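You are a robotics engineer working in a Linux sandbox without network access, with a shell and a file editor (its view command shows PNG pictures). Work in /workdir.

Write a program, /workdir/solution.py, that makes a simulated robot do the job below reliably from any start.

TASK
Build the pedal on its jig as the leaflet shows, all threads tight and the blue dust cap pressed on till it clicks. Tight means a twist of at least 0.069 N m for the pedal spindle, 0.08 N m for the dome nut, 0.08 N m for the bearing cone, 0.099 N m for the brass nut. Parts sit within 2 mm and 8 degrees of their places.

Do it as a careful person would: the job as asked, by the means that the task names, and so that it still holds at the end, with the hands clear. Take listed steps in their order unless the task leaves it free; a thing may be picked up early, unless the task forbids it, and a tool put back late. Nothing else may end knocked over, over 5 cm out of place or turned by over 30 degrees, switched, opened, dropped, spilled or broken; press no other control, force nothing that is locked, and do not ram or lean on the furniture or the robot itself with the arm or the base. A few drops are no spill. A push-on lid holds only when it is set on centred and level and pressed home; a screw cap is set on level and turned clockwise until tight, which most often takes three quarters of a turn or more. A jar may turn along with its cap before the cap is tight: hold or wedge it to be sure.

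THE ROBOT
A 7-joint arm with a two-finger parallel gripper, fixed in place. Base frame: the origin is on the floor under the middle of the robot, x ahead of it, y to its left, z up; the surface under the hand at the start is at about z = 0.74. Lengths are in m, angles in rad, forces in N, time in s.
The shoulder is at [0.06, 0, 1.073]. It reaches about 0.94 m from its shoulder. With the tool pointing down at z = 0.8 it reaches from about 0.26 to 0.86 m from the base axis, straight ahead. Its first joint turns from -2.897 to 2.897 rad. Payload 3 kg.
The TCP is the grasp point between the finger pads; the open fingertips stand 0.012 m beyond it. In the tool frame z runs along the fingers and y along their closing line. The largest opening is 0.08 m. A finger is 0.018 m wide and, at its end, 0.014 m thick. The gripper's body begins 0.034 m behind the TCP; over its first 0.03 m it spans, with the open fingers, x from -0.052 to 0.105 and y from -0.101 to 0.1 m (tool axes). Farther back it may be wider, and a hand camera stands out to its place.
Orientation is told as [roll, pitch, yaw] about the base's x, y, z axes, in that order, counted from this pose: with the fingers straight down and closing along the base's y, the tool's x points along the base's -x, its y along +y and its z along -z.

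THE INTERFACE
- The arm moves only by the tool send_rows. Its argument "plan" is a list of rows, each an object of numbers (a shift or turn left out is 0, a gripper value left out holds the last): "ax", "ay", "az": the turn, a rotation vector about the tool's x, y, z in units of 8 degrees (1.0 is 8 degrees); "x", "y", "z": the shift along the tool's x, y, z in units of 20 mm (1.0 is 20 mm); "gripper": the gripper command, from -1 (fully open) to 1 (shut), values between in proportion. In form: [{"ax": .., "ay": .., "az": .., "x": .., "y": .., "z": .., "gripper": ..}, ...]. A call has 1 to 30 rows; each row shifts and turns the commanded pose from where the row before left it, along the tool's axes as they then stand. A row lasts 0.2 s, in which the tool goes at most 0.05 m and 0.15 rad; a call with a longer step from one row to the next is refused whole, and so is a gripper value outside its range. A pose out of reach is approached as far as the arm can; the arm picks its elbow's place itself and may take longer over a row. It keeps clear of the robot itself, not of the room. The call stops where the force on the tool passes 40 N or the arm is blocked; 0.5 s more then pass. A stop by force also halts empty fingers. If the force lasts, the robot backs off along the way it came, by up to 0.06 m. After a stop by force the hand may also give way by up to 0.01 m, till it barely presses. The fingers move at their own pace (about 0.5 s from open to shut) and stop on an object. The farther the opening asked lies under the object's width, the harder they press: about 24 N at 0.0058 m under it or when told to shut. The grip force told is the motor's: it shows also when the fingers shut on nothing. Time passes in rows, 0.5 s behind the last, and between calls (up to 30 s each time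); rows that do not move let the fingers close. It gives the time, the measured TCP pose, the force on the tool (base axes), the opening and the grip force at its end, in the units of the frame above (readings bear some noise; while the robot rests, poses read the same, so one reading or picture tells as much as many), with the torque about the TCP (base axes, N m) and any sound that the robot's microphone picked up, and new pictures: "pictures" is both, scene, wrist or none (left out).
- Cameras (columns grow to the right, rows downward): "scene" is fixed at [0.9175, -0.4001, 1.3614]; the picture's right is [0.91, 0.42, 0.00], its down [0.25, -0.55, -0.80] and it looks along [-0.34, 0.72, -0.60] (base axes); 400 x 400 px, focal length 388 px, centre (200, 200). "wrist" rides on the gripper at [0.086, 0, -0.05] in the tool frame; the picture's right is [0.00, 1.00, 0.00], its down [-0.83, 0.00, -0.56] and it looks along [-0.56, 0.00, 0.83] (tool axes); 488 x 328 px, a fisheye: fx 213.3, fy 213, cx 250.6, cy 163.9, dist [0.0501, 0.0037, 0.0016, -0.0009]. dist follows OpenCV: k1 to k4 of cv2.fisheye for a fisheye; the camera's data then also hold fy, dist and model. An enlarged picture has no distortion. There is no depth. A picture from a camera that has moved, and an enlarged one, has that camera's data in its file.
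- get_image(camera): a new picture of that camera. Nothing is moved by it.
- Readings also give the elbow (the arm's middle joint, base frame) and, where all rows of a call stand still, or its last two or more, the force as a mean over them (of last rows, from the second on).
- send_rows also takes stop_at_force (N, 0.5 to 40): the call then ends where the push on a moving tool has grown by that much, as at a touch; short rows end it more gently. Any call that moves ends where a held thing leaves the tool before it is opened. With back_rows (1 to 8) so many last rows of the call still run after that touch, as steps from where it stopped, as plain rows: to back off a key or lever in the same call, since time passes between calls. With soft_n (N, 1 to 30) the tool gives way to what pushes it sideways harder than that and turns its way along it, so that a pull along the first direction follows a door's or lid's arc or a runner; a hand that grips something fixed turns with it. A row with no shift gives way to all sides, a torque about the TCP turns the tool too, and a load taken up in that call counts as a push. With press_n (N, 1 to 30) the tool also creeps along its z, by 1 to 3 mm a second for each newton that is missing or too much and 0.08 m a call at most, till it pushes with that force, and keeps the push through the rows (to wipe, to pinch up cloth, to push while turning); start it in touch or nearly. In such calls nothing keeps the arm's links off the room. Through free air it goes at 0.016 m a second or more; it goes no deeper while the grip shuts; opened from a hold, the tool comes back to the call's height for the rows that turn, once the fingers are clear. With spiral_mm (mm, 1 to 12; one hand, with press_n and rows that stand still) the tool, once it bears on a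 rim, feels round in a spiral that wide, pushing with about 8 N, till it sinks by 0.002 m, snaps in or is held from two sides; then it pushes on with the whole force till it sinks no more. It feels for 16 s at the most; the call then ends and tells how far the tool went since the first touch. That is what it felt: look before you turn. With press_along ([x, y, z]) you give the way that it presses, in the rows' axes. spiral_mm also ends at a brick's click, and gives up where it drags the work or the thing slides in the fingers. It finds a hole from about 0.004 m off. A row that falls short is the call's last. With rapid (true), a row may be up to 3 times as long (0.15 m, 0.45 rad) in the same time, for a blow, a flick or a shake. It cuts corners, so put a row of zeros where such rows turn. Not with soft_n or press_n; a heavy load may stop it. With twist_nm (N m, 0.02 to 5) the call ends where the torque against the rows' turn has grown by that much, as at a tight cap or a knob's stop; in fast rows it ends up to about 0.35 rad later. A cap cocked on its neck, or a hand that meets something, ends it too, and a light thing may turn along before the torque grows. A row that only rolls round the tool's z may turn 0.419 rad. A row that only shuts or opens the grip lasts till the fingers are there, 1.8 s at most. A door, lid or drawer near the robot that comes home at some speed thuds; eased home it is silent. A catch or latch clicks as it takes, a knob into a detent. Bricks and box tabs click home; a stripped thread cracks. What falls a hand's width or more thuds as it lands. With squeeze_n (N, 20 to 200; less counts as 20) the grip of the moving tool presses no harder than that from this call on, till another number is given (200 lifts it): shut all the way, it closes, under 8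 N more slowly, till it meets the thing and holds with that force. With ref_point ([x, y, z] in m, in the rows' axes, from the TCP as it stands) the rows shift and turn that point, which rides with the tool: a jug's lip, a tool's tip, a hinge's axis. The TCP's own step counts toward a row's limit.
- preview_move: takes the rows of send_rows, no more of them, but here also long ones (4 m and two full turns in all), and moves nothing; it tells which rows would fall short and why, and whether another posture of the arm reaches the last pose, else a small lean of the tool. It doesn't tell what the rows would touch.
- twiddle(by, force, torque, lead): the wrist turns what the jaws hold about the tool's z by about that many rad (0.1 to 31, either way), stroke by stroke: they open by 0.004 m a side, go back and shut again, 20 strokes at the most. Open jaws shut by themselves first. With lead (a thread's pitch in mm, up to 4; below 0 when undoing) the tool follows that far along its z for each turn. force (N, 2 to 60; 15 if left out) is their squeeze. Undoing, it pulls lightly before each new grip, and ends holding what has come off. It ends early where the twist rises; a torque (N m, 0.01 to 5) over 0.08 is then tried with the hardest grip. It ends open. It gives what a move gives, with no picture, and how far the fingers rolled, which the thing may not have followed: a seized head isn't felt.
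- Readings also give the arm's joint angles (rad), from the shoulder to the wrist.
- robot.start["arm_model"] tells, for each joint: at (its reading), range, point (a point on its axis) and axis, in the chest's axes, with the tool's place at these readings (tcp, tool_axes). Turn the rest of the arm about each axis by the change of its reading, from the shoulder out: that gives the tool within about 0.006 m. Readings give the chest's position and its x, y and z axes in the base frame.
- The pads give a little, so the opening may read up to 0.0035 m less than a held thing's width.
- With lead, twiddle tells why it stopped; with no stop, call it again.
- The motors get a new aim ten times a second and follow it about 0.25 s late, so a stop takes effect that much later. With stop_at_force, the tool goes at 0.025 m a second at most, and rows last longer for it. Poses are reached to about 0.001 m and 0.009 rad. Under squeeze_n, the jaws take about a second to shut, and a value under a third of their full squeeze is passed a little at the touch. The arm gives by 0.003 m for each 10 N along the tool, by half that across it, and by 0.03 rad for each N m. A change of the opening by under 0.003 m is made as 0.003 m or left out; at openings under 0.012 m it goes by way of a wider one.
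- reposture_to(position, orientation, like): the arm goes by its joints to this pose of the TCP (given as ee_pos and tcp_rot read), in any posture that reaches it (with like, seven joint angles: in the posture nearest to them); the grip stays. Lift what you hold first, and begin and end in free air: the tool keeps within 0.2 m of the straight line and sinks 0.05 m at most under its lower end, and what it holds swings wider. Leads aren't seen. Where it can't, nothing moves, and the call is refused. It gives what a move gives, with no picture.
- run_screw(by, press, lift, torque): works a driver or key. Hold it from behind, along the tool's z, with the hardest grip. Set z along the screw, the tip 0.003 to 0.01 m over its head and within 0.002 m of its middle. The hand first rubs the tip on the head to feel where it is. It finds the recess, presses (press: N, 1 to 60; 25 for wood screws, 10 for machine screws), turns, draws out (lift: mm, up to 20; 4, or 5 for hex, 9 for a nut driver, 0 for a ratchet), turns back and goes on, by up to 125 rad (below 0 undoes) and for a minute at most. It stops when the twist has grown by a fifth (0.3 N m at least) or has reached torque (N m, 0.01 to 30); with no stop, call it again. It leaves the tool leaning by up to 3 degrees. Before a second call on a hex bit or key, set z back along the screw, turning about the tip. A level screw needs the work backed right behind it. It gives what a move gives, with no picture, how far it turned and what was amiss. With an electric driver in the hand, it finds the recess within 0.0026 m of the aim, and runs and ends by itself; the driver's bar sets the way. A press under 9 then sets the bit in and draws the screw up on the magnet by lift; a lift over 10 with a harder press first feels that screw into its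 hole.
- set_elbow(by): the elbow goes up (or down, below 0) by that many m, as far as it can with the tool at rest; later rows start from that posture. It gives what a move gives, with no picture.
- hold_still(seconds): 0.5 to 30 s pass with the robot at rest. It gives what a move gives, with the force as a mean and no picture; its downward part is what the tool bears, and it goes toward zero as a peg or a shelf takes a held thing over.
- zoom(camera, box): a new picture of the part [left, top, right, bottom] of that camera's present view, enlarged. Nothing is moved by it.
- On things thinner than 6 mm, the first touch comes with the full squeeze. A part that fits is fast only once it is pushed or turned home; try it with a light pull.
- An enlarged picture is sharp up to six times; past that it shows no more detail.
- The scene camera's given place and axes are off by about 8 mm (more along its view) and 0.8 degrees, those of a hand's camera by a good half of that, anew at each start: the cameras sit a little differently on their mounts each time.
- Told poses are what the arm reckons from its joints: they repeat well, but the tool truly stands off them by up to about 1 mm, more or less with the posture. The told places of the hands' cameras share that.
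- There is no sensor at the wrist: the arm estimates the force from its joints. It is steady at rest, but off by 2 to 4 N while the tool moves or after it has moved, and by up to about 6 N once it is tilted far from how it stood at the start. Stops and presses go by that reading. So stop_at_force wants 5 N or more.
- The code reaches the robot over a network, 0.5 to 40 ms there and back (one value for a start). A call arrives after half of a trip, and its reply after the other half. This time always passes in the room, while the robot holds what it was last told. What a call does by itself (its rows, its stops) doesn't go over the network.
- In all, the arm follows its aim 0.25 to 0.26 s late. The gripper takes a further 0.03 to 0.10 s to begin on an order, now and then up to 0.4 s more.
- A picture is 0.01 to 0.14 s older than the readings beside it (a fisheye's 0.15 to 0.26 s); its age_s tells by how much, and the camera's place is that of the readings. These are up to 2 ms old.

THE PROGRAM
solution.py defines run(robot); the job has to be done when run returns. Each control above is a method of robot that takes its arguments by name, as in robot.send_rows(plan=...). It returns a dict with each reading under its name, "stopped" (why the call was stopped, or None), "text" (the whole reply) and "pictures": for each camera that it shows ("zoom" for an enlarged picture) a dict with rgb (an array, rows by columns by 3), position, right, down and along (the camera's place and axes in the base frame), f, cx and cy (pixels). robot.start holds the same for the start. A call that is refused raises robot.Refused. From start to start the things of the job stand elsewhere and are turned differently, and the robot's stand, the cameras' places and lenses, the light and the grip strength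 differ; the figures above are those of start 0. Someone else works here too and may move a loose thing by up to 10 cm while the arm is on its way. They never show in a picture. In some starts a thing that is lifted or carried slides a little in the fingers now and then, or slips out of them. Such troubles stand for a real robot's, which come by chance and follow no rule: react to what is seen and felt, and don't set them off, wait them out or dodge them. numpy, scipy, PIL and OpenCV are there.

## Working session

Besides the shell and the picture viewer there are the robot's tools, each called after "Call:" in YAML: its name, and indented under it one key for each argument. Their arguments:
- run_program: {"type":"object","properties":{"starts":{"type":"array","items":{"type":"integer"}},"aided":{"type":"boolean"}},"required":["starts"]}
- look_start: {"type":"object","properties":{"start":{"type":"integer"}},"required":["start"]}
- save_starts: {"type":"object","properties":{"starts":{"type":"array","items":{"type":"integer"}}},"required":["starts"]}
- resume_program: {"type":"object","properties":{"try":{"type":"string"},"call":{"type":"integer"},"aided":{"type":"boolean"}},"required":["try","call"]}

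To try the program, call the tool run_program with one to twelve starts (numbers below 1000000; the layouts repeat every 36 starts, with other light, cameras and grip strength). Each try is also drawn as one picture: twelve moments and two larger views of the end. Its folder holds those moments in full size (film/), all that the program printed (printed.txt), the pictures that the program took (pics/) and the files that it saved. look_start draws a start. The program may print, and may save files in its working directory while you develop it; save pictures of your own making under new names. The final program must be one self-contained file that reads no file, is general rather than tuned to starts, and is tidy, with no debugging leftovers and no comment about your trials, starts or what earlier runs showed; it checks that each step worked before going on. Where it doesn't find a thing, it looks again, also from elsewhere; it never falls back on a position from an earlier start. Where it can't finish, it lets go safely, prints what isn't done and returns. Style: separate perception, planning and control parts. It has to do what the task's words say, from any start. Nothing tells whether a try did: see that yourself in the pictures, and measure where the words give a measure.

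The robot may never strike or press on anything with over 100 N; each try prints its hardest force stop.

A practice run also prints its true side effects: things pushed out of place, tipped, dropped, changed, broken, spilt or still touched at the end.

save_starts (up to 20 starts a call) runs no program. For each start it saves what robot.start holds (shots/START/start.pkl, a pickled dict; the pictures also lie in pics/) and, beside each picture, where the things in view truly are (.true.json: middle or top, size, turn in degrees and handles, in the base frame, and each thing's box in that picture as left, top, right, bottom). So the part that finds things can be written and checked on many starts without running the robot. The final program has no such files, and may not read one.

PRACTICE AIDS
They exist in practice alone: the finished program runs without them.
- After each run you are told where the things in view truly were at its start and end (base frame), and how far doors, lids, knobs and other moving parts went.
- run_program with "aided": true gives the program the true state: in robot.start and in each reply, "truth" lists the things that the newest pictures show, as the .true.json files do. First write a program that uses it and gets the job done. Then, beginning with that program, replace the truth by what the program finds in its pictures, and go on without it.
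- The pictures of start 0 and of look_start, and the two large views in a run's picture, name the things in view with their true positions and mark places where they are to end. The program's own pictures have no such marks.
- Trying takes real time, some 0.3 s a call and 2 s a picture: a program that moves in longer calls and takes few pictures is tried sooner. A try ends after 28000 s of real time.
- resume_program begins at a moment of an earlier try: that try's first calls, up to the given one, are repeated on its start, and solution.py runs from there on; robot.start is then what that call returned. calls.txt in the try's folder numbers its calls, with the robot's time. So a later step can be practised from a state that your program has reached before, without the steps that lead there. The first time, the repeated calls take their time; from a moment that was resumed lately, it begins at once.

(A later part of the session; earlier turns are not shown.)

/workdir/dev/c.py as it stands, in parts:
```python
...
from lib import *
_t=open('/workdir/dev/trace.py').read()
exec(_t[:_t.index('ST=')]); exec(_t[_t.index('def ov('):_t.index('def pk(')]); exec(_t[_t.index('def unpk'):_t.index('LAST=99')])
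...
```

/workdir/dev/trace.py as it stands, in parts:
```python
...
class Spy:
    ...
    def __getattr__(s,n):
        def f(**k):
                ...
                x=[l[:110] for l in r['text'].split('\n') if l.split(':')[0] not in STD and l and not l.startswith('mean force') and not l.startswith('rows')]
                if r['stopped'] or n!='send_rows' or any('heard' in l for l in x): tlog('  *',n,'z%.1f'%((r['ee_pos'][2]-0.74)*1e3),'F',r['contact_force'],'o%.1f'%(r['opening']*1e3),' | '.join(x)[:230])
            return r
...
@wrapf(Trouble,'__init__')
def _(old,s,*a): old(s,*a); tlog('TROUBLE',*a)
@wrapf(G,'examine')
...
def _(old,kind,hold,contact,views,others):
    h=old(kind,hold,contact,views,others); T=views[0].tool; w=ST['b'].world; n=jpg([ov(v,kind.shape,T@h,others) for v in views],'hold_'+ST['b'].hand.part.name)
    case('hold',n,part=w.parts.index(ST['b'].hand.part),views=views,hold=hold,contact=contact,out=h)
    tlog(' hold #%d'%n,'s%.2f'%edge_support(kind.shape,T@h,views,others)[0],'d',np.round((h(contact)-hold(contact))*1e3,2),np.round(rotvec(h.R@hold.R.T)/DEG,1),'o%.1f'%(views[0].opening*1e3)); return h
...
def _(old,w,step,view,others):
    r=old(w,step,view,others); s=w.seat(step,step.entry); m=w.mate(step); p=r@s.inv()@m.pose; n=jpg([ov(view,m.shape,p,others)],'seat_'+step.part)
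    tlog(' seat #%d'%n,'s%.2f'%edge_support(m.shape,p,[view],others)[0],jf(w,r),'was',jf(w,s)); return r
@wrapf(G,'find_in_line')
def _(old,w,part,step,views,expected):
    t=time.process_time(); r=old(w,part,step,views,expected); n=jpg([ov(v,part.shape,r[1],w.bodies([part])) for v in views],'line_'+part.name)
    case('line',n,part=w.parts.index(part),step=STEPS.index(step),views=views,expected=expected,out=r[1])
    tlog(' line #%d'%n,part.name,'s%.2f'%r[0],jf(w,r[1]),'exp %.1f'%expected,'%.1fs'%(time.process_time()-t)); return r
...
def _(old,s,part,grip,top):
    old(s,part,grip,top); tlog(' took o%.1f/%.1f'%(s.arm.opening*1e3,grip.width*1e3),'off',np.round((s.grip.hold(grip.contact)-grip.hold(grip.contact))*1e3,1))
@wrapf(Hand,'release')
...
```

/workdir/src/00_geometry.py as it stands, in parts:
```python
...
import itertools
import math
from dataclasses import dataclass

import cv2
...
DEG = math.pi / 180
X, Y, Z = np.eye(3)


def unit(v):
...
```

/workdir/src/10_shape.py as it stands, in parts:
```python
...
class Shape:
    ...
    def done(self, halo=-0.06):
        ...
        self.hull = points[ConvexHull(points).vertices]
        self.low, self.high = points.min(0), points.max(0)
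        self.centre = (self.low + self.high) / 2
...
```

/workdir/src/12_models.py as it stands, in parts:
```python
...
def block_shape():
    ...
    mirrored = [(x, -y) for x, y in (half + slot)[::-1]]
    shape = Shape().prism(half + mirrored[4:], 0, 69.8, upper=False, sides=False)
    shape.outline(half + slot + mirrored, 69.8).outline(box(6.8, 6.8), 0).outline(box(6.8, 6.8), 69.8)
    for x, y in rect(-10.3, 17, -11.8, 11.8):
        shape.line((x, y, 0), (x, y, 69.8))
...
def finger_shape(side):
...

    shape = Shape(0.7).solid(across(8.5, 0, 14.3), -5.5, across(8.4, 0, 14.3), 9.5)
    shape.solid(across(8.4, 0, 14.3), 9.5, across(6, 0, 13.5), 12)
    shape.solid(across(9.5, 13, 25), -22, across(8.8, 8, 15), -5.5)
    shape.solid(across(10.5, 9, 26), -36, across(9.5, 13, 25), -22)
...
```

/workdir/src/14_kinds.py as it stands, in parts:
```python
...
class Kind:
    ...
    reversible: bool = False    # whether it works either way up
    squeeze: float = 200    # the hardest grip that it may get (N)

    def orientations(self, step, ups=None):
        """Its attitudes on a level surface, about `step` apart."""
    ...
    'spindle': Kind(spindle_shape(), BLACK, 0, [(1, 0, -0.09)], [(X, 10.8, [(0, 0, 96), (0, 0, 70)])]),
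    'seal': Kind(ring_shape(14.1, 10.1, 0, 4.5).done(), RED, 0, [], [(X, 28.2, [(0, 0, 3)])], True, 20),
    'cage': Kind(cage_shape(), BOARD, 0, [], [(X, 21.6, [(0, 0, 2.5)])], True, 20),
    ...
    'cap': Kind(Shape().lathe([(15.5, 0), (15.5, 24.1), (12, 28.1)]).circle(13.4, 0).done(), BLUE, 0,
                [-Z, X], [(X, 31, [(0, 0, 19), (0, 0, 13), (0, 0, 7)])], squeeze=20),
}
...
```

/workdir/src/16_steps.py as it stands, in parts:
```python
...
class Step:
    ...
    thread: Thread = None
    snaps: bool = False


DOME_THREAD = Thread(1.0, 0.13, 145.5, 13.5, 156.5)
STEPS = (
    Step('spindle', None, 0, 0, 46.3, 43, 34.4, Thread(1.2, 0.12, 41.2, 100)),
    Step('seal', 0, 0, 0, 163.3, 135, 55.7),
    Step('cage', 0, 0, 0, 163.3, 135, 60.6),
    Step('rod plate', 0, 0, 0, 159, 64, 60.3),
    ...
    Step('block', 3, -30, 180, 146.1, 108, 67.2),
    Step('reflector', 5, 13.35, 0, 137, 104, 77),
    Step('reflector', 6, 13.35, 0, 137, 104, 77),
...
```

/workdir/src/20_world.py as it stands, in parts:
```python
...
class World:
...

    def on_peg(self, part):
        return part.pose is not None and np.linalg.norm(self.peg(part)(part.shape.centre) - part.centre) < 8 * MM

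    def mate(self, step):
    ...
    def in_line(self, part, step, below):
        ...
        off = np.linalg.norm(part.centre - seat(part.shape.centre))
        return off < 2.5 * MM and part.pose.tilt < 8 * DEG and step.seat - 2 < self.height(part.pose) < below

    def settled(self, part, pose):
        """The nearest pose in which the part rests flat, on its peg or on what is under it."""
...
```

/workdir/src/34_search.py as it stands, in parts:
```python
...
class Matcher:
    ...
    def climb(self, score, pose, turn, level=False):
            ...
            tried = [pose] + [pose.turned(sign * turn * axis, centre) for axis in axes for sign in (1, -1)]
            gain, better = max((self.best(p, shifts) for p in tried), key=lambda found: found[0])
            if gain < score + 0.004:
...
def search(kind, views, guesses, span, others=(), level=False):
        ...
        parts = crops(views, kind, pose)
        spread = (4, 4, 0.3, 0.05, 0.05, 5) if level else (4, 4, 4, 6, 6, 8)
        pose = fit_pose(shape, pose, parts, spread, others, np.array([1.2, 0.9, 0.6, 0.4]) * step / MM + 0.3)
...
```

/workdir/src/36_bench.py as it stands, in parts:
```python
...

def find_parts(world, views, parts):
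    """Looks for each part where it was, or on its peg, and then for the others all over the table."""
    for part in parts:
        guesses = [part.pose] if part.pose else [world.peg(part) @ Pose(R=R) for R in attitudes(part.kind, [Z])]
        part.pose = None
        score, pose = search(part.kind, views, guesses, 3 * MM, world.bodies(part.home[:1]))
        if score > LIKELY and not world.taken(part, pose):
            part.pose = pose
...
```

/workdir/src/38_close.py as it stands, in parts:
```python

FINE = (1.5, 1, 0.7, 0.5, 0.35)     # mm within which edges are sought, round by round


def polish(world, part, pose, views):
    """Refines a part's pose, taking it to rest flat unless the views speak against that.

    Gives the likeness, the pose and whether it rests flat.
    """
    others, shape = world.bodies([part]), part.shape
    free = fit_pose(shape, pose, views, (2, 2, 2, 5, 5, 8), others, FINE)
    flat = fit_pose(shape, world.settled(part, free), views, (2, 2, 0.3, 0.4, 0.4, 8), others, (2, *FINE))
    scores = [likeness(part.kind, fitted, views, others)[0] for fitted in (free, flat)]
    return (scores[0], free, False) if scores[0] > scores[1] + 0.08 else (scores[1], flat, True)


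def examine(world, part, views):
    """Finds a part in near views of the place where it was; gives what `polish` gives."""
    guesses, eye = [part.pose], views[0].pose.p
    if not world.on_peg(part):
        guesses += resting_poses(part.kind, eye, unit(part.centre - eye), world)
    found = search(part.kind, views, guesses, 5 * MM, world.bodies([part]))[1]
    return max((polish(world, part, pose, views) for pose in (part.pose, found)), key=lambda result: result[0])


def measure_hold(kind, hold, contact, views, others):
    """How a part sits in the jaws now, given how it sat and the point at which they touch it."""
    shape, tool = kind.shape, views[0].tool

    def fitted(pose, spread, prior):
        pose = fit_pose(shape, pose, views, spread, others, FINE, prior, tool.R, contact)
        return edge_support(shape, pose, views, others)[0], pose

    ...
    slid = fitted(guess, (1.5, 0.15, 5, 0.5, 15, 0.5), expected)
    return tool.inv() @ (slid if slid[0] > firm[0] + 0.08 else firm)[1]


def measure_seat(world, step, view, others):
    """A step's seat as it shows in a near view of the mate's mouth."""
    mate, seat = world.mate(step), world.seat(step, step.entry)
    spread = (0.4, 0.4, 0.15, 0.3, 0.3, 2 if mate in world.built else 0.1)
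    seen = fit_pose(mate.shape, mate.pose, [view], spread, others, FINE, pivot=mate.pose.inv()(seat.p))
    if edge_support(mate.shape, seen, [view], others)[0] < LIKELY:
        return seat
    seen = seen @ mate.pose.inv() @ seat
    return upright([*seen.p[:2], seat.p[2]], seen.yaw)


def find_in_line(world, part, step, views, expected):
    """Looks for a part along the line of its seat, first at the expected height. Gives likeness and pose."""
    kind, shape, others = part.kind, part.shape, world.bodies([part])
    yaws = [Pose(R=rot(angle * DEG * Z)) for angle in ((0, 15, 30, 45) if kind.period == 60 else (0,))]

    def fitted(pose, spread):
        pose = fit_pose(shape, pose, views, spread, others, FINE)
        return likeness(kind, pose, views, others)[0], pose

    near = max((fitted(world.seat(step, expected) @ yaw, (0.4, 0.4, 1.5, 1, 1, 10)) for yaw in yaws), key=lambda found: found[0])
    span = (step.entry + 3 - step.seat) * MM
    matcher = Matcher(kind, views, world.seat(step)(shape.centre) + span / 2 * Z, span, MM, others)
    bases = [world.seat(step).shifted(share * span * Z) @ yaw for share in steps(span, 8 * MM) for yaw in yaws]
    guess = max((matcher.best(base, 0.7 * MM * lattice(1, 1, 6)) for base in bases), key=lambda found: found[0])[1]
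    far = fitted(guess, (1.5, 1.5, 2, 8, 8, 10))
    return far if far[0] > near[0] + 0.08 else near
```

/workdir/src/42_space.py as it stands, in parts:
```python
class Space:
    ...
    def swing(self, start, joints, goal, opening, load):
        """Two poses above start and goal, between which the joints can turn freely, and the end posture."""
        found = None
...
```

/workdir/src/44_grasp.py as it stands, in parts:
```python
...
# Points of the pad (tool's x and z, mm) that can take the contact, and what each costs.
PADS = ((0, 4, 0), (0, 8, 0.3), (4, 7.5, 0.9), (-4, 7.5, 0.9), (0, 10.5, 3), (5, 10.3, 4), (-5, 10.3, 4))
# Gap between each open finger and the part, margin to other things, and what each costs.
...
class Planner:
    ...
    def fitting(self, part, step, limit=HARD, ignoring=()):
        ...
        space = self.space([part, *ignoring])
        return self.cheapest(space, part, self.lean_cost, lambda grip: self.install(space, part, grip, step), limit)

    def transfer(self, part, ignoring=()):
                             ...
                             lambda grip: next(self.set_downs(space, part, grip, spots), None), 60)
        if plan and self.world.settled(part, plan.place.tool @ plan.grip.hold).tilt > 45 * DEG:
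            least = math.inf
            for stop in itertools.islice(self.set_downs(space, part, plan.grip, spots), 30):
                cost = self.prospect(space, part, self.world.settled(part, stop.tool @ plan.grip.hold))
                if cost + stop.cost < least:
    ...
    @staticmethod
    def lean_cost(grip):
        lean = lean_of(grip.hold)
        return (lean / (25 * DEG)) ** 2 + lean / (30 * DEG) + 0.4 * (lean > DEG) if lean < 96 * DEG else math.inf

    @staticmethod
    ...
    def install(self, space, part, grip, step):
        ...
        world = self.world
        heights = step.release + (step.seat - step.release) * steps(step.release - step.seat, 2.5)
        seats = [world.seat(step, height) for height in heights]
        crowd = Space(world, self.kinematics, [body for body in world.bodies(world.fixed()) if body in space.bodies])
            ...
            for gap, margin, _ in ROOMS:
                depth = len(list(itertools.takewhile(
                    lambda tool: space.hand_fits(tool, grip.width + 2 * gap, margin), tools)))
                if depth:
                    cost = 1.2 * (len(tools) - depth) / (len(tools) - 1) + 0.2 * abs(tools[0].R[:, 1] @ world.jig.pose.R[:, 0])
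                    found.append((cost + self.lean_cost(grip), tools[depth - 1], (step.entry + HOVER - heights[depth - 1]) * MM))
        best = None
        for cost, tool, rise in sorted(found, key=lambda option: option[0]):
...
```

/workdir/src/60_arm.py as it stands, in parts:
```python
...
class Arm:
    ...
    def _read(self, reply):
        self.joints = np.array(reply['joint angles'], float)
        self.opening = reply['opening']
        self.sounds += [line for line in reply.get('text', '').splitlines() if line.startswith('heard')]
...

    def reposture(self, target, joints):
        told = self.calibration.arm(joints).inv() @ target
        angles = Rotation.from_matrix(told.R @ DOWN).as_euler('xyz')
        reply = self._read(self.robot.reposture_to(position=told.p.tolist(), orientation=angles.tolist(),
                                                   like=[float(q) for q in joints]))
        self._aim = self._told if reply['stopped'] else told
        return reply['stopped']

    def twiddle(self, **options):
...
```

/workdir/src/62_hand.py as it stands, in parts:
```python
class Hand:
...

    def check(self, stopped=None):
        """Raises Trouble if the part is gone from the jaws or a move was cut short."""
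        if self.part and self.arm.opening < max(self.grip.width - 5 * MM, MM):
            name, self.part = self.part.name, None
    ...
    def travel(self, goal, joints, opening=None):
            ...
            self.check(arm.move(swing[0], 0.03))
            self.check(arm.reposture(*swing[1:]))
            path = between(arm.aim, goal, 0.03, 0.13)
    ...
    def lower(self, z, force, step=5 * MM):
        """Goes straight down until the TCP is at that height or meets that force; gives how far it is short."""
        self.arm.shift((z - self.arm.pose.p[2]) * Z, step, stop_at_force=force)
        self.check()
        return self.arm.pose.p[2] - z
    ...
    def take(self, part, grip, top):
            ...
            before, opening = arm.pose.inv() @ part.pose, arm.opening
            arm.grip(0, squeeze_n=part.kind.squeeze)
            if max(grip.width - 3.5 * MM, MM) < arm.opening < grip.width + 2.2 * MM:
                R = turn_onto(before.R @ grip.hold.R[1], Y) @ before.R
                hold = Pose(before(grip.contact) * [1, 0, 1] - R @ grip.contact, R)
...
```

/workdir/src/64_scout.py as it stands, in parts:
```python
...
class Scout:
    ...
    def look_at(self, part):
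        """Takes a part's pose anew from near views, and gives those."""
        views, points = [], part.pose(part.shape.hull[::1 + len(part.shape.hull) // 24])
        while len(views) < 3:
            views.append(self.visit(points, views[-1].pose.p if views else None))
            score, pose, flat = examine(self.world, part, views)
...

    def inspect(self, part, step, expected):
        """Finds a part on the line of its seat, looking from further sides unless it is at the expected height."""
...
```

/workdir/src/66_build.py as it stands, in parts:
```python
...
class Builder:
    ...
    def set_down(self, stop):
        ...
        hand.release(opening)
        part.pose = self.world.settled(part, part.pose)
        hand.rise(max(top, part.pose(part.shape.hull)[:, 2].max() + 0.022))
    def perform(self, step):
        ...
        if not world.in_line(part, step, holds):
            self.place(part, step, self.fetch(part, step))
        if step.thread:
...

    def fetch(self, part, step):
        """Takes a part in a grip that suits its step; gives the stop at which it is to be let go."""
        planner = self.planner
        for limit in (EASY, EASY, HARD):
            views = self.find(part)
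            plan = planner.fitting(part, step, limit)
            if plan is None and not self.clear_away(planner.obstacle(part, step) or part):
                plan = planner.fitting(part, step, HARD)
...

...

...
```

View /workdir/m.png

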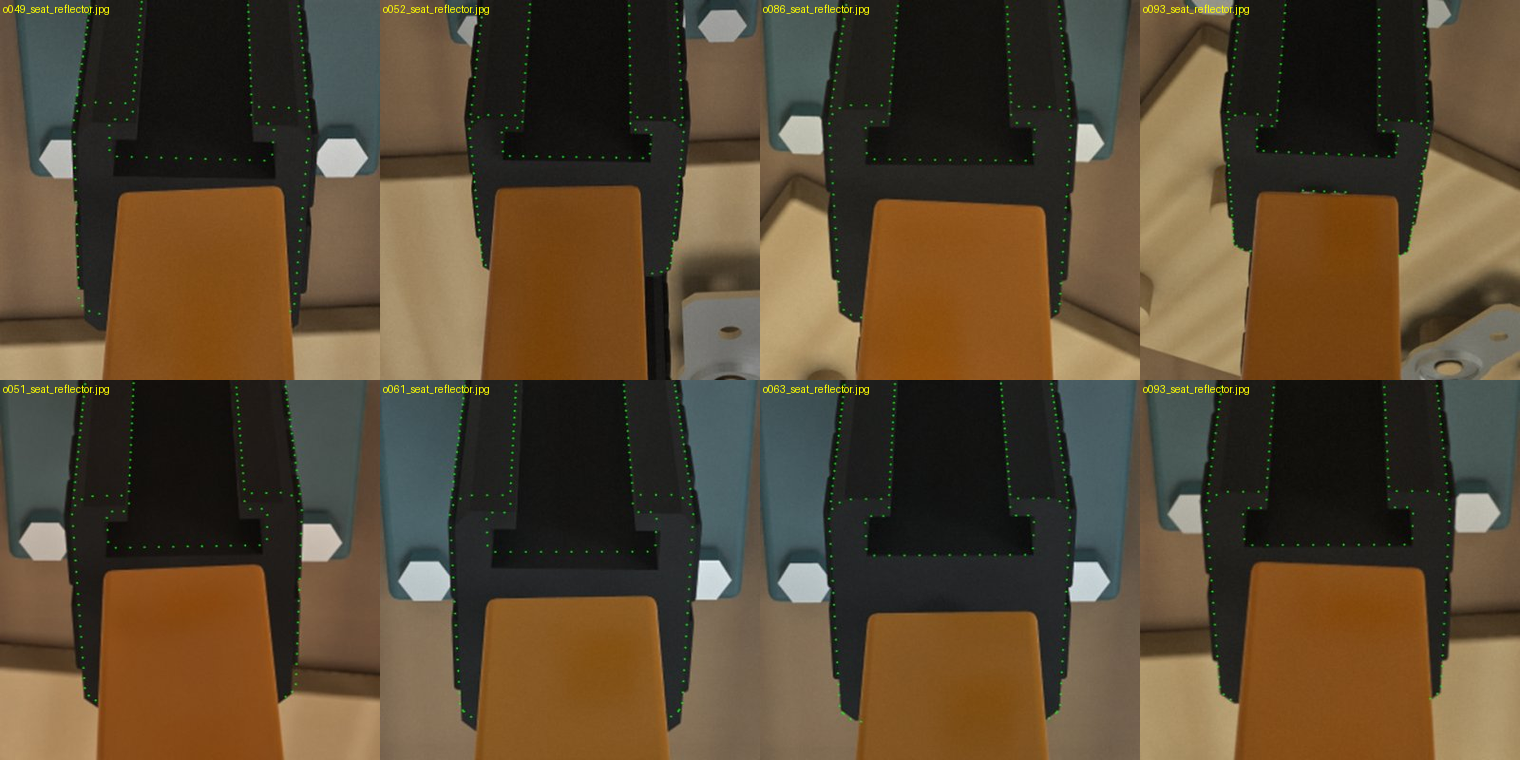

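```bash
cd /workdir && cp -r src /tmp/src_v1 && python3 - <<'E'
import re
def sub(f,a,b,n=1):
    s=open('src/'+f).read(); assert s.count(a)>=1,(f,a); open('src/'+f,'w').write(s.replace(a,b,n))
# models
sub('12_models.py','''    shape = Shape().prism(half + mirrored[4:], 0, 69.8, upper=False, sides=False)
    shape.outline(half + slot + mirrored, 69.8).outline(box(6.8, 6.8), 0).outline(box(6.8, 6.8), 69.8)
''','''    shape = Shape().outline(half + mirrored[4:], 0).outline(half + slot + mirrored, 69.8)
    shape.outline(box(6.8, 6.8), 0).outline(box(6.8, 6.8), 69.8)
    wall = [(10, -12), *half[2:], (17.7, -8.4), (10, -8.4)]
    pieces = [([*half[:2], (11, -12), (11, 12), *mirrored[-2:]], 69.8), (rect(10, 17.7, -9, 9), 11.2)]
    for polygon in (wall, rect(15.7, 17.7, -9, -6)):
        pieces += [(polygon, 69.8), ([(x, -y) for x, y in polygon[::-1]], 69.8)]
    for polygon, top in pieces:
        shape.solid(polygon, 0, polygon, top)
''')
sub('12_models.py','''across(8.4, 0, 14.3), 9.5)
    shape.solid(across(8.4, 0, 14.3), 9.5, across(6, 0, 13.5), 12)
''','''across(8.4, 0, 14.3), 12)
''')
# kinds
sub('14_kinds.py','''    squeeze: float = 200    # the hardest grip that it may get (N)
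''','''    squeeze: float = 200    # the hardest grip that it may get (N)
    soft: bool = False      # whether shut jaws would squash it
''')
sub('14_kinds.py',"[(X, 28.2, [(0, 0, 3)])], True, 20)","[(X, 28.2, [(0, 0, 2.6)])], True, 20, True)")
sub('14_kinds.py',"(0, 0, 7)])], squeeze=20)","(0, 0, 7)])], squeeze=20, soft=True)")
# steps
sub('16_steps.py','''    snaps: bool = False
''','''    snaps: bool = False
    deepest: float = None   # for a part that would tip the pedal if it were pushed in farther
    lean: float = 0         # of the hand, in degrees, so that it passes the spindle
    better: 'Step' = None   # another way to do the step, taken where there is room for it
''')
sub('16_steps.py',"163.3, 135, 55.7),","163.3, 135, 55.7, better=Step('seal', 0, 0, 0, 163.3, 58, 55.7, lean=55)),")
sub('16_steps.py',"135, 60.6)","135, 61.1)")
sub('16_steps.py',"137, 104, 77)","137, 130, 77, deepest=128)",2)
# world
s=open('src/20_world.py').read(); i=s.index('    def settled(')
s=s[:i]+'''    def support(self, part, point):
        """The height of what a part would rest on at that point: a peg of its kind, or the floor."""
        pegs = [self.peg(other).p for other in self.parts if other.kind is part.kind]
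        return next((peg[2] for peg in pegs if np.linalg.norm((peg - point)[:2]) < 6 * MM), self.floor(point))

    def settled(self, part, pose, sight=Z):
        """The nearest pose along a line of sight in which the part rests flat on something, or None."""
        centre = pose(part.shape.centre)
        R = turn_onto(pose.R @ part.kind.nearest_rest(pose.R[2]), Z) @ pose.R
        pose = Pose(centre - R @ part.shape.centre, R)
        lowest = pose(part.shape.hull)[:, 2].min()
        for reach in sorted(np.arange(-24, 25, 2) * MM, key=abs):
            height = self.support(part, centre + reach * sight / sight[2])
            if abs(lowest + reach - height) < 1.1 * MM:
                return pose.shifted((height - lowest) * sight / sight[2])
        return None
'''
open('src/20_world.py','w').write(s)
sub('20_world.py',"off < 2.5 * MM and","off < (3.5 if step.x else 2) * MM and")
sub('20_world.py','''    def on_peg(self, part):
        return part.pose is not None and np.linalg.norm(self.peg(part)(part.shape.centre) - part.centre) < 8 * MM
''','''    def on_peg(self, part, within=8 * MM):
        return part.pose is not None and np.linalg.norm(self.peg(part)(part.shape.centre) - part.centre) < within
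''')
# bench
sub('36_bench.py','''        guesses = [part.pose] if part.pose else [world.peg(part) @ Pose(R=R) for R in attitudes(part.kind, [Z])]
        part.pose = None
        score, pose = search(part.kind, views, guesses, 3 * MM, world.bodies(part.home[:1]))
''','''        last, part.pose = part.pose, None
        score, pose = search(part.kind, views, [last], 3 * MM, world.bodies()) if last else find_on_peg(world, part, views)
''')
sub('36_bench.py','''def find_parts(''','''def find_on_peg(world, part, views):
    """The likeness and pose of the best match for a part that stands on its peg."""
    guesses = [world.peg(part) @ Pose(R=R) for R in attitudes(part.kind, [Z])]
    return search(part.kind, views, guesses, 3 * MM, world.bodies([part]), level=True)


def find_parts(''')
sub('34_search.py',"(4, 4, 0.3, 0.05, 0.05, 5) if level","(4, 4, 0.1, 0.05, 0.05, 5) if level")
# close
s=open('src/38_close.py').read()
i,j=s.index('def polish'),s.index('def measure_hold')
s=s[:i]+'''def polish(world, part, pose, views):
    """Refines a part's pose, taking it to rest flat on something unless the views speak against that.

    Gives the likeness, the pose and whether it rests so.
    """
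    others, shape = world.bodies([part]), part.shape
    free = fit_pose(shape, pose, views, (2, 2, 2, 5, 5, 8), others, FINE)
    results = [(likeness(part.kind, free, views, others)[0] - DOUBT, free, False)]
    for guess in (pose, free):
        flat = world.settled(part, guess, views[-1].pose.p - guess(shape.centre))
        if flat:
            flat = fit_pose(shape, flat, views, (2, 2, 0.05 * len(views) ** 2, 0.2, 0.2, 8), others, (2, *FINE))
            results.append((likeness(part.kind, flat, views, others)[0], flat, True))
    return max(results, key=first)


def examine(world, part, views):
    """Finds a part in near views of the place where it was; gives what `polish` gives."""
    guesses, found, eye = [part.pose], [part.pose], views[0].pose.p
    if world.on_peg(part, 0.03):
        found.append(find_on_peg(world, part, views)[1])
    if not world.on_peg(part):
        guesses += resting_poses(part.kind, eye, unit(part.centre - eye), world)
    found.append(search(part.kind, views, guesses, 5 * MM, world.bodies([part]))[1])
    return max((polish(world, part, pose, views) for pose in found), key=first)


'''+s[j:]
i=s.index('def measure_seat')
s=s[:i]+'''def measure_seat(world, step, view, others):
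    """A step's seat as it shows in a near view of the mate's mouth, or None if that is not there."""
    mate, seat = world.mate(step), world.seat(step, step.entry)
    play = 1.5 * MM * (lattice(2, 1, 0) @ seat.R.T if step.x else lattice(0, 0, 0))
    spread = (1, 1, 0.05, 0.3, 0.3, 3 if mate in world.built else 0.1)
    fits = [fit_pose(mate.shape, mate.pose.shifted(shift), [view], spread, others, FINE, pivot=mate.pose.inv()(seat.p))
            for shift in play]
    support, seen = max(((edge_support(mate.shape, pose, [view], others)[0], pose) for pose in fits), key=first)
    seen = seen @ mate.pose.inv() @ seat
    return upright([*seen.p[:2], seat.p[2]], seen.yaw) if support > LIKELY else None


def find_in_line(world, part, step, views, expected):
    """Looks for a part on the line of its seat: upright at about the expected height, unless the views
    speak against that. Gives the likeness and the pose."""
    kind, shape, others, seat = part.kind, part.shape, world.bodies([part]), world.seat(step, expected)
    yaws = [Pose(R=rot(angle * DEG * Z)) for angle in ((0, 15, 30, 45) if kind.period == 60 else (0,))]

    def fitted(pose, spread):
        pose = fit_pose(shape, pose, views, spread, others, FINE)
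        return likeness(kind, pose, views, others)[0], pose

    if step.thread or step.snaps:
        near = [fitted(seat.shifted(rise * MM * Z) @ yaw, (0.1, 0.1, 1.5, 0.3, 0.3, 10))
                for yaw in yaws for rise in (-1, 0, 1)]
    else:
        play = 1.5 * MM * lattice(1 if step.x else 0, 0, 0) @ seat.R.T
        near = [fitted(seat.shifted(shift), (1, 1, 0.03, *[1 if step.x else 0.1] * 2, 5)) for shift in play]
    span = (step.entry + 3 - step.seat) * MM
    matcher = Matcher(kind, views, world.seat(step)(shape.centre) + span / 2 * Z, span, MM, others)
    bases = [world.seat(step).shifted(share * span * Z) @ yaw for share in steps(span, 8 * MM) for yaw in yaws]
    guesses = sorted((matcher.best(base, MM * lattice(3, 3, 4)) for base in bases), key=first)[-2:]
    far = [fitted(matcher.climb(*guess, 6 * DEG)[1], (1.5, 1.5, 2, 8, 8, 10)) for guess in guesses]
    return max(near + [(score - DOUBT, pose) for score, pose in far if world.height(pose) > step.seat - 1], key=first)
'''
s=s.replace("round by round\n","round by round\nDOUBT = 0.09    # by how much an unexpected pose has to fit better than the expected one\n")
s=s.replace("key=lambda found: found[0]","key=first").replace("slid if slid[0] > firm[0] + 0.08","slid if slid[0] > firm[0] + DOUBT")
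open('src/38_close.py','w').write(s)
sub('00_geometry.py',"import math\n","import math\nimport operator\n")
sub('00_geometry.py',"X, Y, Z = np.eye(3)\n","X, Y, Z = np.eye(3)\nfirst = operator.itemgetter(0)\n")
E
grep -n "\bfirst\b" src/*.py | grep -v "key=first" | cut -c1-140
```

```text
src/00_geometry.py:22:first = operator.itemgetter(0)
src/14_kinds.py:13:    pinches: tuple = ()     # closing line, width and contact points (mm) of each way to grip it; best first
src/30_view.py:6:    """A picture with its camera. Pixel (0, 0) is the top left corner of the first pixel."""
src/42_space.py:76:            first, last = (pose.shifted((height - pose.p[2]) * Z) for pose in (start, goal))
src/42_space.py:77:            rising, end = self.kinematics.follow(joints, between(start, first, 0.04, 1)), self.posture(last)
src/42_space.py:80:            found = first, last, end
src/44_grasp.py:40:EASY, HARD = 6, 18  # costs of plans: up to the first no detour is sought, from the second on none is tried
src/44_grasp.py:247:        """The stop at which a held part meets its thread, with room to give it the first turn."""
src/44_grasp.py:295:        """Bare places on the table within easy reach, roomiest first."""
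src/44_grasp.py:312:        """The stops at which the hand can leave a part on the table, spot by spot, the better ones first."""
src/60_arm.py:61:        for first in range(0, len(poses), 30):
src/60_arm.py:62:            rows, last = self._rows(poses[first:first + 30])
src/60_arm.py:64:                if 0 <= number - first < 30:
src/60_arm.py:65:                    rows[number - first]['gripper'] = float(np.clip(1 - opening / 0.04, -1, 1))
src/64_scout.py:3:# Places of the camera and middles of its pictures for an overview (jig's frame), a second choice after the first.
src/66_build.py:134:        """Puts the held part onto its mate, gives it the first turn if it has a thread, and lets go."""
```

```bash
cd /workdir && python3 - <<'E'
import re,glob
def sub(f,a,b,n=1):
    s=open('src/'+f).read(); assert s.count(a)>=1,(f,a); open('src/'+f,'w').write(s.replace(a,b,n))
for f in glob.glob('src/*.py'):
    s=open(f).read()
    s=s.replace('key=first','key=rating').replace('first = operator.itemgetter(0)','rating = operator.itemgetter(0)     # sorts tuples that begin with a score or a cost')
    s=re.sub(r'key=lambda (\w+): \1\[0\]\)',r'key=rating)',s)
    open(f,'w').write(s)
sub('38_close.py','''"""A step's seat as it shows in a near view of the mate's mouth, or None if that is not there."""''','''"""How well a near view shows the mouth of a step's mate, and the step's entry pose as it shows there."""''')
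sub('38_close.py',"    return upright([*seen.p[:2], seat.p[2]], seen.yaw) if support > LIKELY else None","    return support, upright([*seen.p[:2], seat.p[2]], seen.yaw) if support > LIKELY else seat")
# planner
sub('44_grasp.py',"return self.cheapest(space, part, self.lean_cost, lambda grip: self.install(space, part, grip, step), limit)",
 "return self.cheapest(space, part, lambda grip: self.lean_cost(grip, step),\n                             lambda grip: self.install(space, part, grip, step), limit)")
sub('44_grasp.py','''    def lean_cost(grip):
        lean = lean_of(grip.hold)
        return (lean / (25 * DEG)) ** 2 + lean / (30 * DEG) + 0.4 * (lean > DEG) if lean < 96 * DEG else math.inf
''','''    def lean_cost(grip, step):
        off = abs(lean_of(grip.hold) / DEG - step.lean)
        return (off / 25) ** 2 + off / 30 + 0.4 * (off > 1) if off < (11 if step.lean else 96) else math.inf
''')
sub('44_grasp.py',"self.lean_cost(grip)","self.lean_cost(grip, step)",5)
sub('44_grasp.py',"        heights = step.release + (step.seat - step.release) * steps(step.release - step.seat, 2.5)\n","        depth = step.release - (step.deepest or step.seat)\n        heights = step.release - depth * steps(depth, 2.5 if depth > 5 else 1)\n")
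sub('44_grasp.py','''                depth = len(list(itertools.takewhile(
                    lambda tool: space.hand_fits(tool, grip.width + 2 * gap, margin), tools)))
                if depth:
                    cost = 1.2 * (len(tools) - depth) / (len(tools) - 1) + 0.2 * abs(tools[0].R[:, 1] @ world.jig.pose.R[:, 0])
                    found.append((cost + self.lean_cost(grip, step), tools[depth - 1], (step.entry + HOVER - heights[depth - 1]) * MM))
''','''                free = list(itertools.takewhile(lambda tool: space.hand_fits(tool, grip.width + 2 * gap, margin), tools))
                if free:
                    cost = 1.2 * (len(tools) - len(free)) / (len(tools) - 1) + self.lean_cost(grip, step)
                    cost += 0.2 * abs(tools[0].R[:, 1] @ world.jig.pose.R[:, 0])
                    found.append((cost, free[-1], (step.entry + HOVER - heights[len(free) - 1]) * MM))
''')
sub('44_grasp.py',"if plan and self.world.settled(part, plan.place.tool @ plan.grip.hold).tilt > 45 * DEG:","if plan and (plan.place.tool @ plan.grip.hold).tilt > 45 * DEG:")
sub('44_grasp.py',"cost = self.prospect(space, part, self.world.settled(part, stop.tool @ plan.grip.hold))","pose = stop.tool @ plan.grip.hold\n                cost = self.prospect(space, part, self.world.settled(part, pose) or pose)")
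sub('44_grasp.py',"PADS = ((0, 4, 0), (0, 8, 0.3), (4, 7.5, 0.9), (-4, 7.5, 0.9), (0, 10.5, 3), (5, 10.3, 4), (-5, 10.3, 4))","PADS = ((0, 4, 0), (0, 8, 0.3), (4.5, 8.5, 0.9), (-4.5, 8.5, 0.9), (0, 10.5, 3), (5.5, 10.3, 4), (-5.5, 10.3, 4))")
# space / arm / hand
sub('42_space.py','''"""Two poses above start and goal, between which the joints can turn freely, and the end posture."""''','''"""A pose above the start from which the joints can turn freely to a posture above the goal, and that posture."""''')
sub('42_space.py',"found = first, last, end","found = first, end")
sub('60_arm.py','''    def reposture(self, target, joints):
        told = self.calibration.arm(joints).inv() @ target
        angles = Rotation.from_matrix(told.R @ DOWN).as_euler('xyz')
        reply = self._read(self.robot.reposture_to(position=told.p.tolist(), orientation=angles.tolist(),
                                                   like=[float(q) for q in joints]))
        self._aim = self._told if reply['stopped'] else told
        return reply['stopped']
''','''    def reposture(self, goal):
        """Turns the joints evenly to a posture, in stages short enough to keep the tool near its course."""
        start = self.joints
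        for share in steps(np.abs(goal - start)[:6].max(), 1.3)[1:]:
            joints = start + share * (goal - start)
            told = self.kinematics.chain(joints)[2]
            angles = Rotation.from_matrix(told.R @ DOWN).as_euler('xyz')
            reply = self._read(self.robot.reposture_to(position=told.p.tolist(), orientation=angles.tolist(),
                                                       like=joints.tolist()))
            self._aim = self._told if reply['stopped'] else told
            if reply['stopped']:
                return reply['stopped']
        return None
''')
sub('60_arm.py',"self.opening = reply['opening']","self.opening, self.squeeze = reply['opening'], reply['gripper_force']")
sub('62_hand.py',"arm.reposture(*swing[1:])","arm.reposture(swing[1])")
sub('62_hand.py',"if self.part and self.arm.opening < max(self.grip.width - 5 * MM, MM):","if self.part and not self.holds(self.grip.width):")
sub('62_hand.py','''    def check(self''','''    def holds(self, width):
        """Whether the jaws press on something of about that width."""
        return max(width - 5 * MM, MM) < self.arm.opening < width + 2.2 * MM and self.arm.squeeze > 1

    def check(self''')
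sub('62_hand.py','''        self.arm.shift((z - self.arm.pose.p[2]) * Z, step, stop_at_force=force)
''','''        start, drop = self.arm.aim, self.arm.pose.p[2] - z
        near, end = (start.shifted(-depth * Z) for depth in (max(drop - 4 * MM, 0), drop))
        self.arm.run(between(start, near, step, 1) + between(near, end, 1.5 * MM, 1), stop_at_force=force)
''')
sub('62_hand.py','''            arm.grip(0, squeeze_n=part.kind.squeeze)
            if max(grip.width - 3.5 * MM, MM) < arm.opening < grip.width + 2.2 * MM:
''','''            arm.grip(grip.width - 4 * MM if part.kind.soft else 0, squeeze_n=part.kind.squeeze)
            if self.holds(grip.width):
''')
# scout
s=open('src/64_scout.py').read(); i=s.index('    def inspect(')
s=s[:i]+'''    def review_entry(self, step):
        """Looks at the held part and at the mouth of its mate.

        Gives whether the part has slid in the jaws, how well the mouth shows, and the step's entry pose.
        """
        hand, world = self.hand, self.world
        self.arm.settle()
        mouth = world.seat(step, step.entry).p
        view = self.picture([mouth - 8 * MM * Z, mouth + 0.015 * Z], 0.016)
        slid = self.review_hold([view])
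        others = world.bodies([world.mate(step)]) + [(hand.part.shape, view.tool @ hand.grip.hold)]
        return slid, *measure_seat(world, step, view, others)

    def inspect(self, part, step, expected):
        """Finds a part on the line of its seat, from two sides or, if in doubt, from three."""
        world = self.world
        heights = (step.seat, expected + 6 if part.pose else step.entry)
        points = np.vstack([world.seat(step, height)(part.shape.sample) for height in heights])
        views = [self.visit(points)]
        for _ in range(2):
            views.append(self.visit(points, views[-1].pose.p))
            score, pose = find_in_line(world, part, step, views, expected)
            if score > SURE and abs(world.height(pose) - expected) < 1.2:
                break
        part.pose = pose if score > LIKELY else None
'''
open('src/64_scout.py','w').write(s)
sub('64_scout.py',"part.pose(part.shape.hull[::1 + len(part.shape.hull) // 24])","part.pose(part.shape.sample)")
sub('64_scout.py',"self.visit(points, views[-1].pose.p if views else None))","self.visit(points, views[-1].pose.p if views else None))")
sub('10_shape.py',"        self.low, self.high = points.min(0)","        self.sample = self.hull[::1 + len(self.hull) // 24]\n        self.low, self.high = points.min(0)")
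# builder
s=open('src/66_build.py').read(); i,j=s.index('    def fetch('),s.index('    def screw(')
s=s[:i]+'''    def fetch(self, part, step):
        """Takes a part in a grip that suits its step. Gives the way of doing the step and the stop where it ends."""
        planner = self.planner
        for limit in (EASY, EASY, HARD):
            views = self.find(part)
            plan = step.better and planner.fitting(part, step.better)
            way, plan = (step.better, plan) if plan else (step, planner.fitting(part, step, limit))
            other = None if plan else planner.obstacle(part, step)
            if plan is None and other is None and self.world.on_peg(part):
                plan = planner.fitting(part, step)
            if plan is None and not self.clear_away(other or part):
                plan = planner.fitting(part, step)
            if plan:
                self.take(part, plan, views)
                return way, plan.place, plan.place.tool @ plan.grip.hold
        raise Trouble(f'there is no way to take the {part.name}')

    def place(self, part, step, stop, goal):
        """Puts the held part onto its mate, gives it the first turn if it has a thread, and lets go."""
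        arm, hand, world, thread = self.arm, self.hand, self.world, step.thread
        stop = self.insert(part, step, stop, goal)
        stopped = None
        if thread:
            axis, start, sinking = (arm.aim @ hand.grip.hold).p, arm.aim, -thread.pitch / 3 * MM * Z
            turns = [start.turned(-s * SWEEP * Z, axis).shifted(s * sinking) for s in steps(SWEEP, 0.13)]
            stopped = arm.run(turns[1:], squeeze_n=20)
        hand.release(stop.opening)
        expected = thread.bites - thread.pitch / 3 if thread else world.height(part.pose) if step.snaps else step.seat
        part.pose = world.seat(step, expected)
        hand.rise(stop.tool.p[2] + min(stop.rise, 0.04))
        self.scout.inspect(part, step, expected)
        if stopped or not world.in_line(part, step, step.release + 1):
            raise Trouble(f'the {part.name} did not go on')

    def insert(self, part, step, stop, goal):
        """Lines the held part up over its mate and lowers it as far as the stop; gives the stop that it used."""
        arm, hand, world, mate = self.arm, self.hand, self.world, self.world.mate(step)
        for ahead, left in TRIES:
            hand.hover(stop)
            slid, shown, entry = self.scout.review_entry(step)
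            moved = entry @ world.seat(step, step.entry).inv()
            target, hold, yaw = moved @ goal, hand.grip.hold, facing(arm.pose)
            if step.x:
                mate.pose, goal = moved @ mate.pose, target
            if slid:
                stop = self.planner.install(self.planner.space(), part, hand.grip, step)
                if stop is None:
                    break
                goal = stop.tool @ hold
                continue
            tool = (target @ hold.inv()).shifted((ahead * along(yaw) + left * along(yaw + math.pi / 2)) * MM)
            hand.check(arm.align(tool.shifted((step.entry + 3 - world.height(target)) * MM * Z), hold.p))
            if step.lean and hand.lower(tool.p[2] + 8 * MM, 13) < 2 * MM:
                foot = world.jig.pose.p - entry.p
                hand.check(arm.align(tool.shifted([*foot[:2], 8 * MM]), hold.p))
            if step.thread:
                hand.lower(tool.p[2] - 2.5 * MM, 7, 2 * MM)
            else:
                hand.lower(tool.p[2] + (0 if step.lean else 0.5) * MM, 13, 2.5 * MM)
            if world.height(arm.pose @ hold) < step.release + 1 and not (step.deepest and self.tipped(step, shown)):
                return stop
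            hand.rise(stop.tool.p[2] + stop.rise)
        raise Trouble(f'the {part.name} does not go onto its place')

    def tipped(self, step, shown):
        """Whether the held part has pushed its mate over instead of going in."""
        slid, still_shown, entry = self.scout.review_entry(step)
        return slid or still_shown < 0.75 * shown or entry.gap(self.world.seat(step, step.entry))[0] > 1.8 * MM

'''+s[j:]
s=s.replace("self.place(part, step, self.fetch(part, step))","self.place(part, *self.fetch(part, step))")
s=s.replace("part.pose = self.world.settled(part, part.pose)","part.pose = self.world.settled(part, part.pose) or part.pose")
open('src/66_build.py','w').write(s)
# trace
s=open('dev/trace.py').read()
s=s.replace("r=old(w,step,view,others); s=w.seat(step,step.entry); m=w.mate(step); p=r@s.inv()@m.pose","R_=old(w,step,view,others); r=R_[1]; s=w.seat(step,step.entry); m=w.mate(step); p=r@s.inv()@m.pose")
s=s.replace("'s%.2f'%edge_support(m.shape,p,[view],others)[0],jf(w,r),'was',jf(w,s)); return r","'s%.2f'%R_[0],jf(w,r),'was',jf(w,s)); return R_")
s=s.replace("' took o%.1f/%.1f'%(s.arm.opening*1e3,grip.width*1e3)","' took o%.1f/%.1f F%.0f'%(s.arm.opening*1e3,grip.width*1e3,s.arm.squeeze)")
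s=s.replace("def _(old,s,*a): old(s,*a); tlog('TROUBLE',*a)","def _(old,s,*a): old(s,*a); tlog('TROUBLE',*a,'o%.1f F%.1f'%(ST['b'].arm.opening*1e3,ST['b'].arm.squeeze))")
s=s.replace("case('hold',n,part=w.parts.index(ST['b'].hand.part),views=views","case('hold',n,part=w.parts.index(ST['b'].hand.part),step=len(w.built),views=views")
s=s.replace("step=STEPS.index(step),views","step=len(w.built),views")
s=s.replace("if r['stopped'] or n!='send_rows' or","if r['stopped'] or n=='twiddle' or")
open('dev/trace.py','w').write(s)
E
cat > dev/c2.py <<'E'
from c import *
for r in runs('025'):
    seen={}
    for c in cases(r):
        if 'part' not in c: continue
        part,w,vs=c['part'],c['w'],c['views']; t=time.time()
        key=(c['kind'],part.name); 
        if c['kind']=='line' and len(vs)==2 and sys.argv[1]=='line':
            seen[key]=seen.get(key,0)+1
            if seen[key]>2: continue
            s,p=find_in_line(w,part,c['step'],vs,c['expected']); print(r[9:],c['n'],part.name,'%.2f'%s,jf(w,p),'old',jf(w,c['out']),'%.1fs'%(time.time()-t))
        if c['kind']=='hold' and len(vs)==2 and part.name=='reflector' and sys.argv[1]=='seat':
            seen[key]=seen.get(key,0)+1
            if seen[key]>3: continue
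            st=STEPS[len(w.built)]; s,p=measure_seat(w,st,vs[1],w.bodies([w.mate(st)])+[(part.shape,vs[1].tool@c['out'])]); print(r[9:],c['n']+1,'%.2f'%s,jf(w,p),jf(w,w.seat(st)),'%.1fs'%(time.time()-t))
        if c['kind']=='examine' and sys.argv[1]=='look':
            seen[key]=seen.get(key,0)+1
            if seen[key]>1: continue
            s,p,f=examine(w,part,vs); d=np.linalg.norm(p(part.shape.centre)-c['out'](part.shape.centre))*1e3
            if d>1 or s<0.65 or not f: print(r[9:],c['n'],part.name,'%.2f'%s,f,jf(w,p),'old',jf(w,c['out']),'peg',jf(w,w.peg(part)),'%.1fs'%(time.time()-t))
E
cd dev; python3 c2.py line; python3 c2.py seat; python3 c2.py look
```

```text
0 25 cage 0.71 (-0.0 0.2 60.6 y-0.0 t0.0) old (-0.1 0.2 61.7 y-2.9 t2.6) 0.2s
0 58 reflector 0.63 (45.5 -1.3 78.9 y-3.7 t1.5) old (54.5 2.8 80.7 y-0.7 t9.1) 0.4s
1 25 cage 0.72 (-0.1 -0.0 60.6 y-0.0 t0.0) old (-0.1 -0.2 61.7 y0.7 t2.2) 0.2s
12 23 seal 0.80 (1.3 -0.5 58.7 y-1.9 t13.9) old (1.4 -0.5 58.8 y0.3 t13.6) 0.3s
14 30 cage 0.70 (0.1 0.0 60.6 y-0.0 t0.0) old (0.4 -0.2 62.3 y-1.9 t1.8) 0.2s
14 43 cage 0.67 (0.1 0.1 60.6 y0.0 t0.0) old (0.5 0.1 62.6 y-0.8 t1.2) 0.3s
14 82 block 0.71 (-29.9 -0.0 67.2 y-179.8 t0.4) old (-29.9 0.1 67.3 y-179.7 t0.4) 0.6s
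18 15 seal 0.58 (-1.3 0.3 57.5 y-0.1 t2.8) old (-1.2 0.3 57.8 y-0.0 t2.6) 0.2s
19 20 cage 0.71 (-0.3 0.1 60.6 y0.0 t0.1) old (0.1 0.2 62.9 y0.2 t1.1) 0.2s
19 34 cage 0.72 (0.4 0.2 60.6 y-0.1 t0.0) old (0.4 0.2 61.7 y0.9 t3.0) 0.2s
19 65 reflector 0.61 (44.7 -0.9 77.0 y0.1 t0.5) old (50.7 -3.2 80.1 y0.6 t6.4) 0.3s
19 72 reflector 0.71 (43.9 -0.7 77.0 y-1.6 t0.1) old (46.1 -0.6 79.4 y-0.6 t1.3) 0.3s
2 26 cage 0.66 (0.3 -0.3 65.4 y-1.6 t18.5) old (0.3 -0.3 65.3 y-1.3 t17.7) 0.2s
2 33 cage 0.58 (-0.4 -0.4 64.6 y-1.6 t13.9) old (-0.4 -0.4 64.6 y-0.2 t13.5) 0.2s
2 74 block 0.67 (32.1 -0.7 67.2 y-0.4 t0.2) old (32.0 -0.7 66.9 y-0.4 t0.2) 0.6s
2 80 block 0.67 (-28.2 -0.8 67.2 y179.3 t0.6) old (-28.5 -0.9 67.0 y179.3 t0.5) 0.5s
2 86 reflector 0.25 (44.0 -0.6 77.0 y0.9 t1.0) old (38.8 4.0 80.6 y-1.9 t7.5) 0.4s
2 95 reflector 0.61 (44.6 -0.7 77.0 y-0.9 t0.3) old (57.3 -4.8 79.8 y5.1 t12.5) 0.4s
3 20 seal 0.72 (0.1 0.4 57.3 y-0.5 t8.4) old (0.1 0.5 57.3 y-0.4 t6.6) 0.2s
53 19 seal 0.78 (1.8 -2.5 58.9 y0.9 t19.0) old (1.2 -0.4 52.8 y1.1 t19.7) 0.2s
0 51 0.65 (44.6 1.6 137.0 y1.7 t0.0) (45.0 1.3 77.0 y0.6 t0.0) 0.4s
0 53 0.65 (45.4 1.6 137.0 y1.6 t0.0) (45.0 1.3 77.0 y0.6 t0.0) 0.4s
0 55 0.64 (45.5 0.3 137.0 y-0.2 t0.0) (45.0 1.3 77.0 y0.6 t0.0) 0.4s
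1 49 0.70 (40.8 0.1 137.0 y-0.1 t0.0) (44.1 -0.7 77.0 y-0.2 t0.0) 0.4s
1 51 0.65 (41.9 0.2 137.0 y-1.6 t0.0) (44.1 -0.7 77.0 y-0.2 t0.0) 0.3s
1 52 0.75 (42.9 -0.6 137.0 y-2.4 t0.0) (44.1 -0.7 77.0 y-0.2 t0.0) 0.3s
14 86 0.68 (43.4 0.8 137.0 y1.9 t0.0) (44.6 0.4 77.0 y2.1 t0.0) 0.4s
14 88 0.71 (43.4 1.3 137.0 y1.1 t0.0) (44.6 0.4 77.0 y2.1 t0.0) 0.4s
14 90 0.68 (43.7 1.6 137.0 y2.1 t0.0) (44.6 0.4 77.0 y2.1 t0.0) 0.3s
19 61 0.73 (43.0 -1.4 137.0 y-1.1 t0.0) (44.7 -1.0 77.0 y-0.6 t0.0) 0.4s
19 63 0.73 (44.1 -1.3 137.0 y-0.1 t0.0) (44.7 -1.0 77.0 y-0.6 t0.0) 0.4s
2 93 0.72 (44.3 -0.2 137.0 y0.2 t0.0) (45.1 -0.6 77.0 y-0.4 t0.0) 0.3s
0 2 block 0.70 False (23.6 25.0 9.1 y149.3 t0.1) old (23.9 24.8 8.9 y149.2 t0.2) peg (161.2 70.3 10.4 y0.0 t0.1) 0.8s
0 7 spindle 0.81 True (-219.9 70.0 11.9 y-11.0 t0.1) old (-219.3 70.3 10.2 y-6.2 t0.3) peg (-220.3 69.7 11.9 y-6.2 t0.1) 0.3s
0 47 reflector 0.72 False (158.2 2.5 6.8 y176.2 t4.7) old (158.3 2.5 6.6 y175.8 t4.6) peg (151.2 7.3 10.4 y0.0 t0.1) 0.2s
1 2 block 0.76 False (-44.6 -68.4 16.0 y3.9 t90.1) old (-44.6 -68.4 15.9 y3.2 t90.1) peg (216.1 74.8 10.0 y-0.3 t0.1) 0.6s
14 2 block 0.67 False (-38.5 97.9 1.1 y25.0 t0.8) old (-38.9 97.4 0.4 y25.1 t0.2) peg (212.6 62.2 10.6 y0.3 t0.1) 0.5s
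14 20 seal 0.82 False (-305.5 -74.6 24.9 y-30.2 t0.2) old (-305.6 -74.6 24.7 y-29.8 t0.3) peg (-304.2 -74.5 23.8 y-30.3 t0.2) 0.2s
14 83 reflector 0.74 False (120.4 0.8 7.9 y-175.8 t2.4) old (119.3 0.3 10.2 y-175.1 t0.2) peg (116.9 -0.4 10.8 y0.3 t0.1) 0.3s
19 35 rod plate 0.86 False (-31.1 -60.3 2.3 y82.5 t8.0) old (-31.1 -60.3 2.3 y82.5 t8.0) peg (-220.7 15.9 17.6 y-0.1 t0.2) 0.6s
19 57 reflector 0.71 True (143.4 -8.1 10.4 y-179.4 t0.1) old (149.6 -12.7 8.0 y177.3 t4.9) peg (143.4 -8.5 10.4 y0.2 t0.0) 0.2s
2 2 dome nut 0.72 False (27.6 1.2 10.4 y104.3 t0.7) old (28.4 1.3 11.2 y104.0 t0.1) peg (192.4 -130.6 18.7 y2.6 t0.1) 0.3s
2 8 spindle 0.82 True (-226.5 34.6 11.5 y7.9 t0.1) old (-226.6 34.2 10.1 y3.5 t0.5) peg (-225.7 35.1 11.5 y3.5 t0.2) 0.3s
2 16 seal 0.80 False (-230.4 -141.5 23.7 y8.9 t0.1) old (-230.3 -141.5 23.8 y3.7 t0.1) peg (-229.8 -141.4 24.1 y3.5 t0.2) 0.2s
2 69 block 0.73 False (62.3 -176.5 -1.3 y-26.9 t0.1) old (62.5 -176.5 -0.8 y-26.7 t0.1) peg (166.5 45.4 10.5 y2.6 t0.1) 0.5s
2 81 reflector 0.70 True (160.2 -18.0 10.6 y177.7 t0.1) old (148.0 -29.1 -3.0 y-140.3 t0.2) peg (159.3 -18.0 10.6 y2.6 t0.1) 0.3s
```

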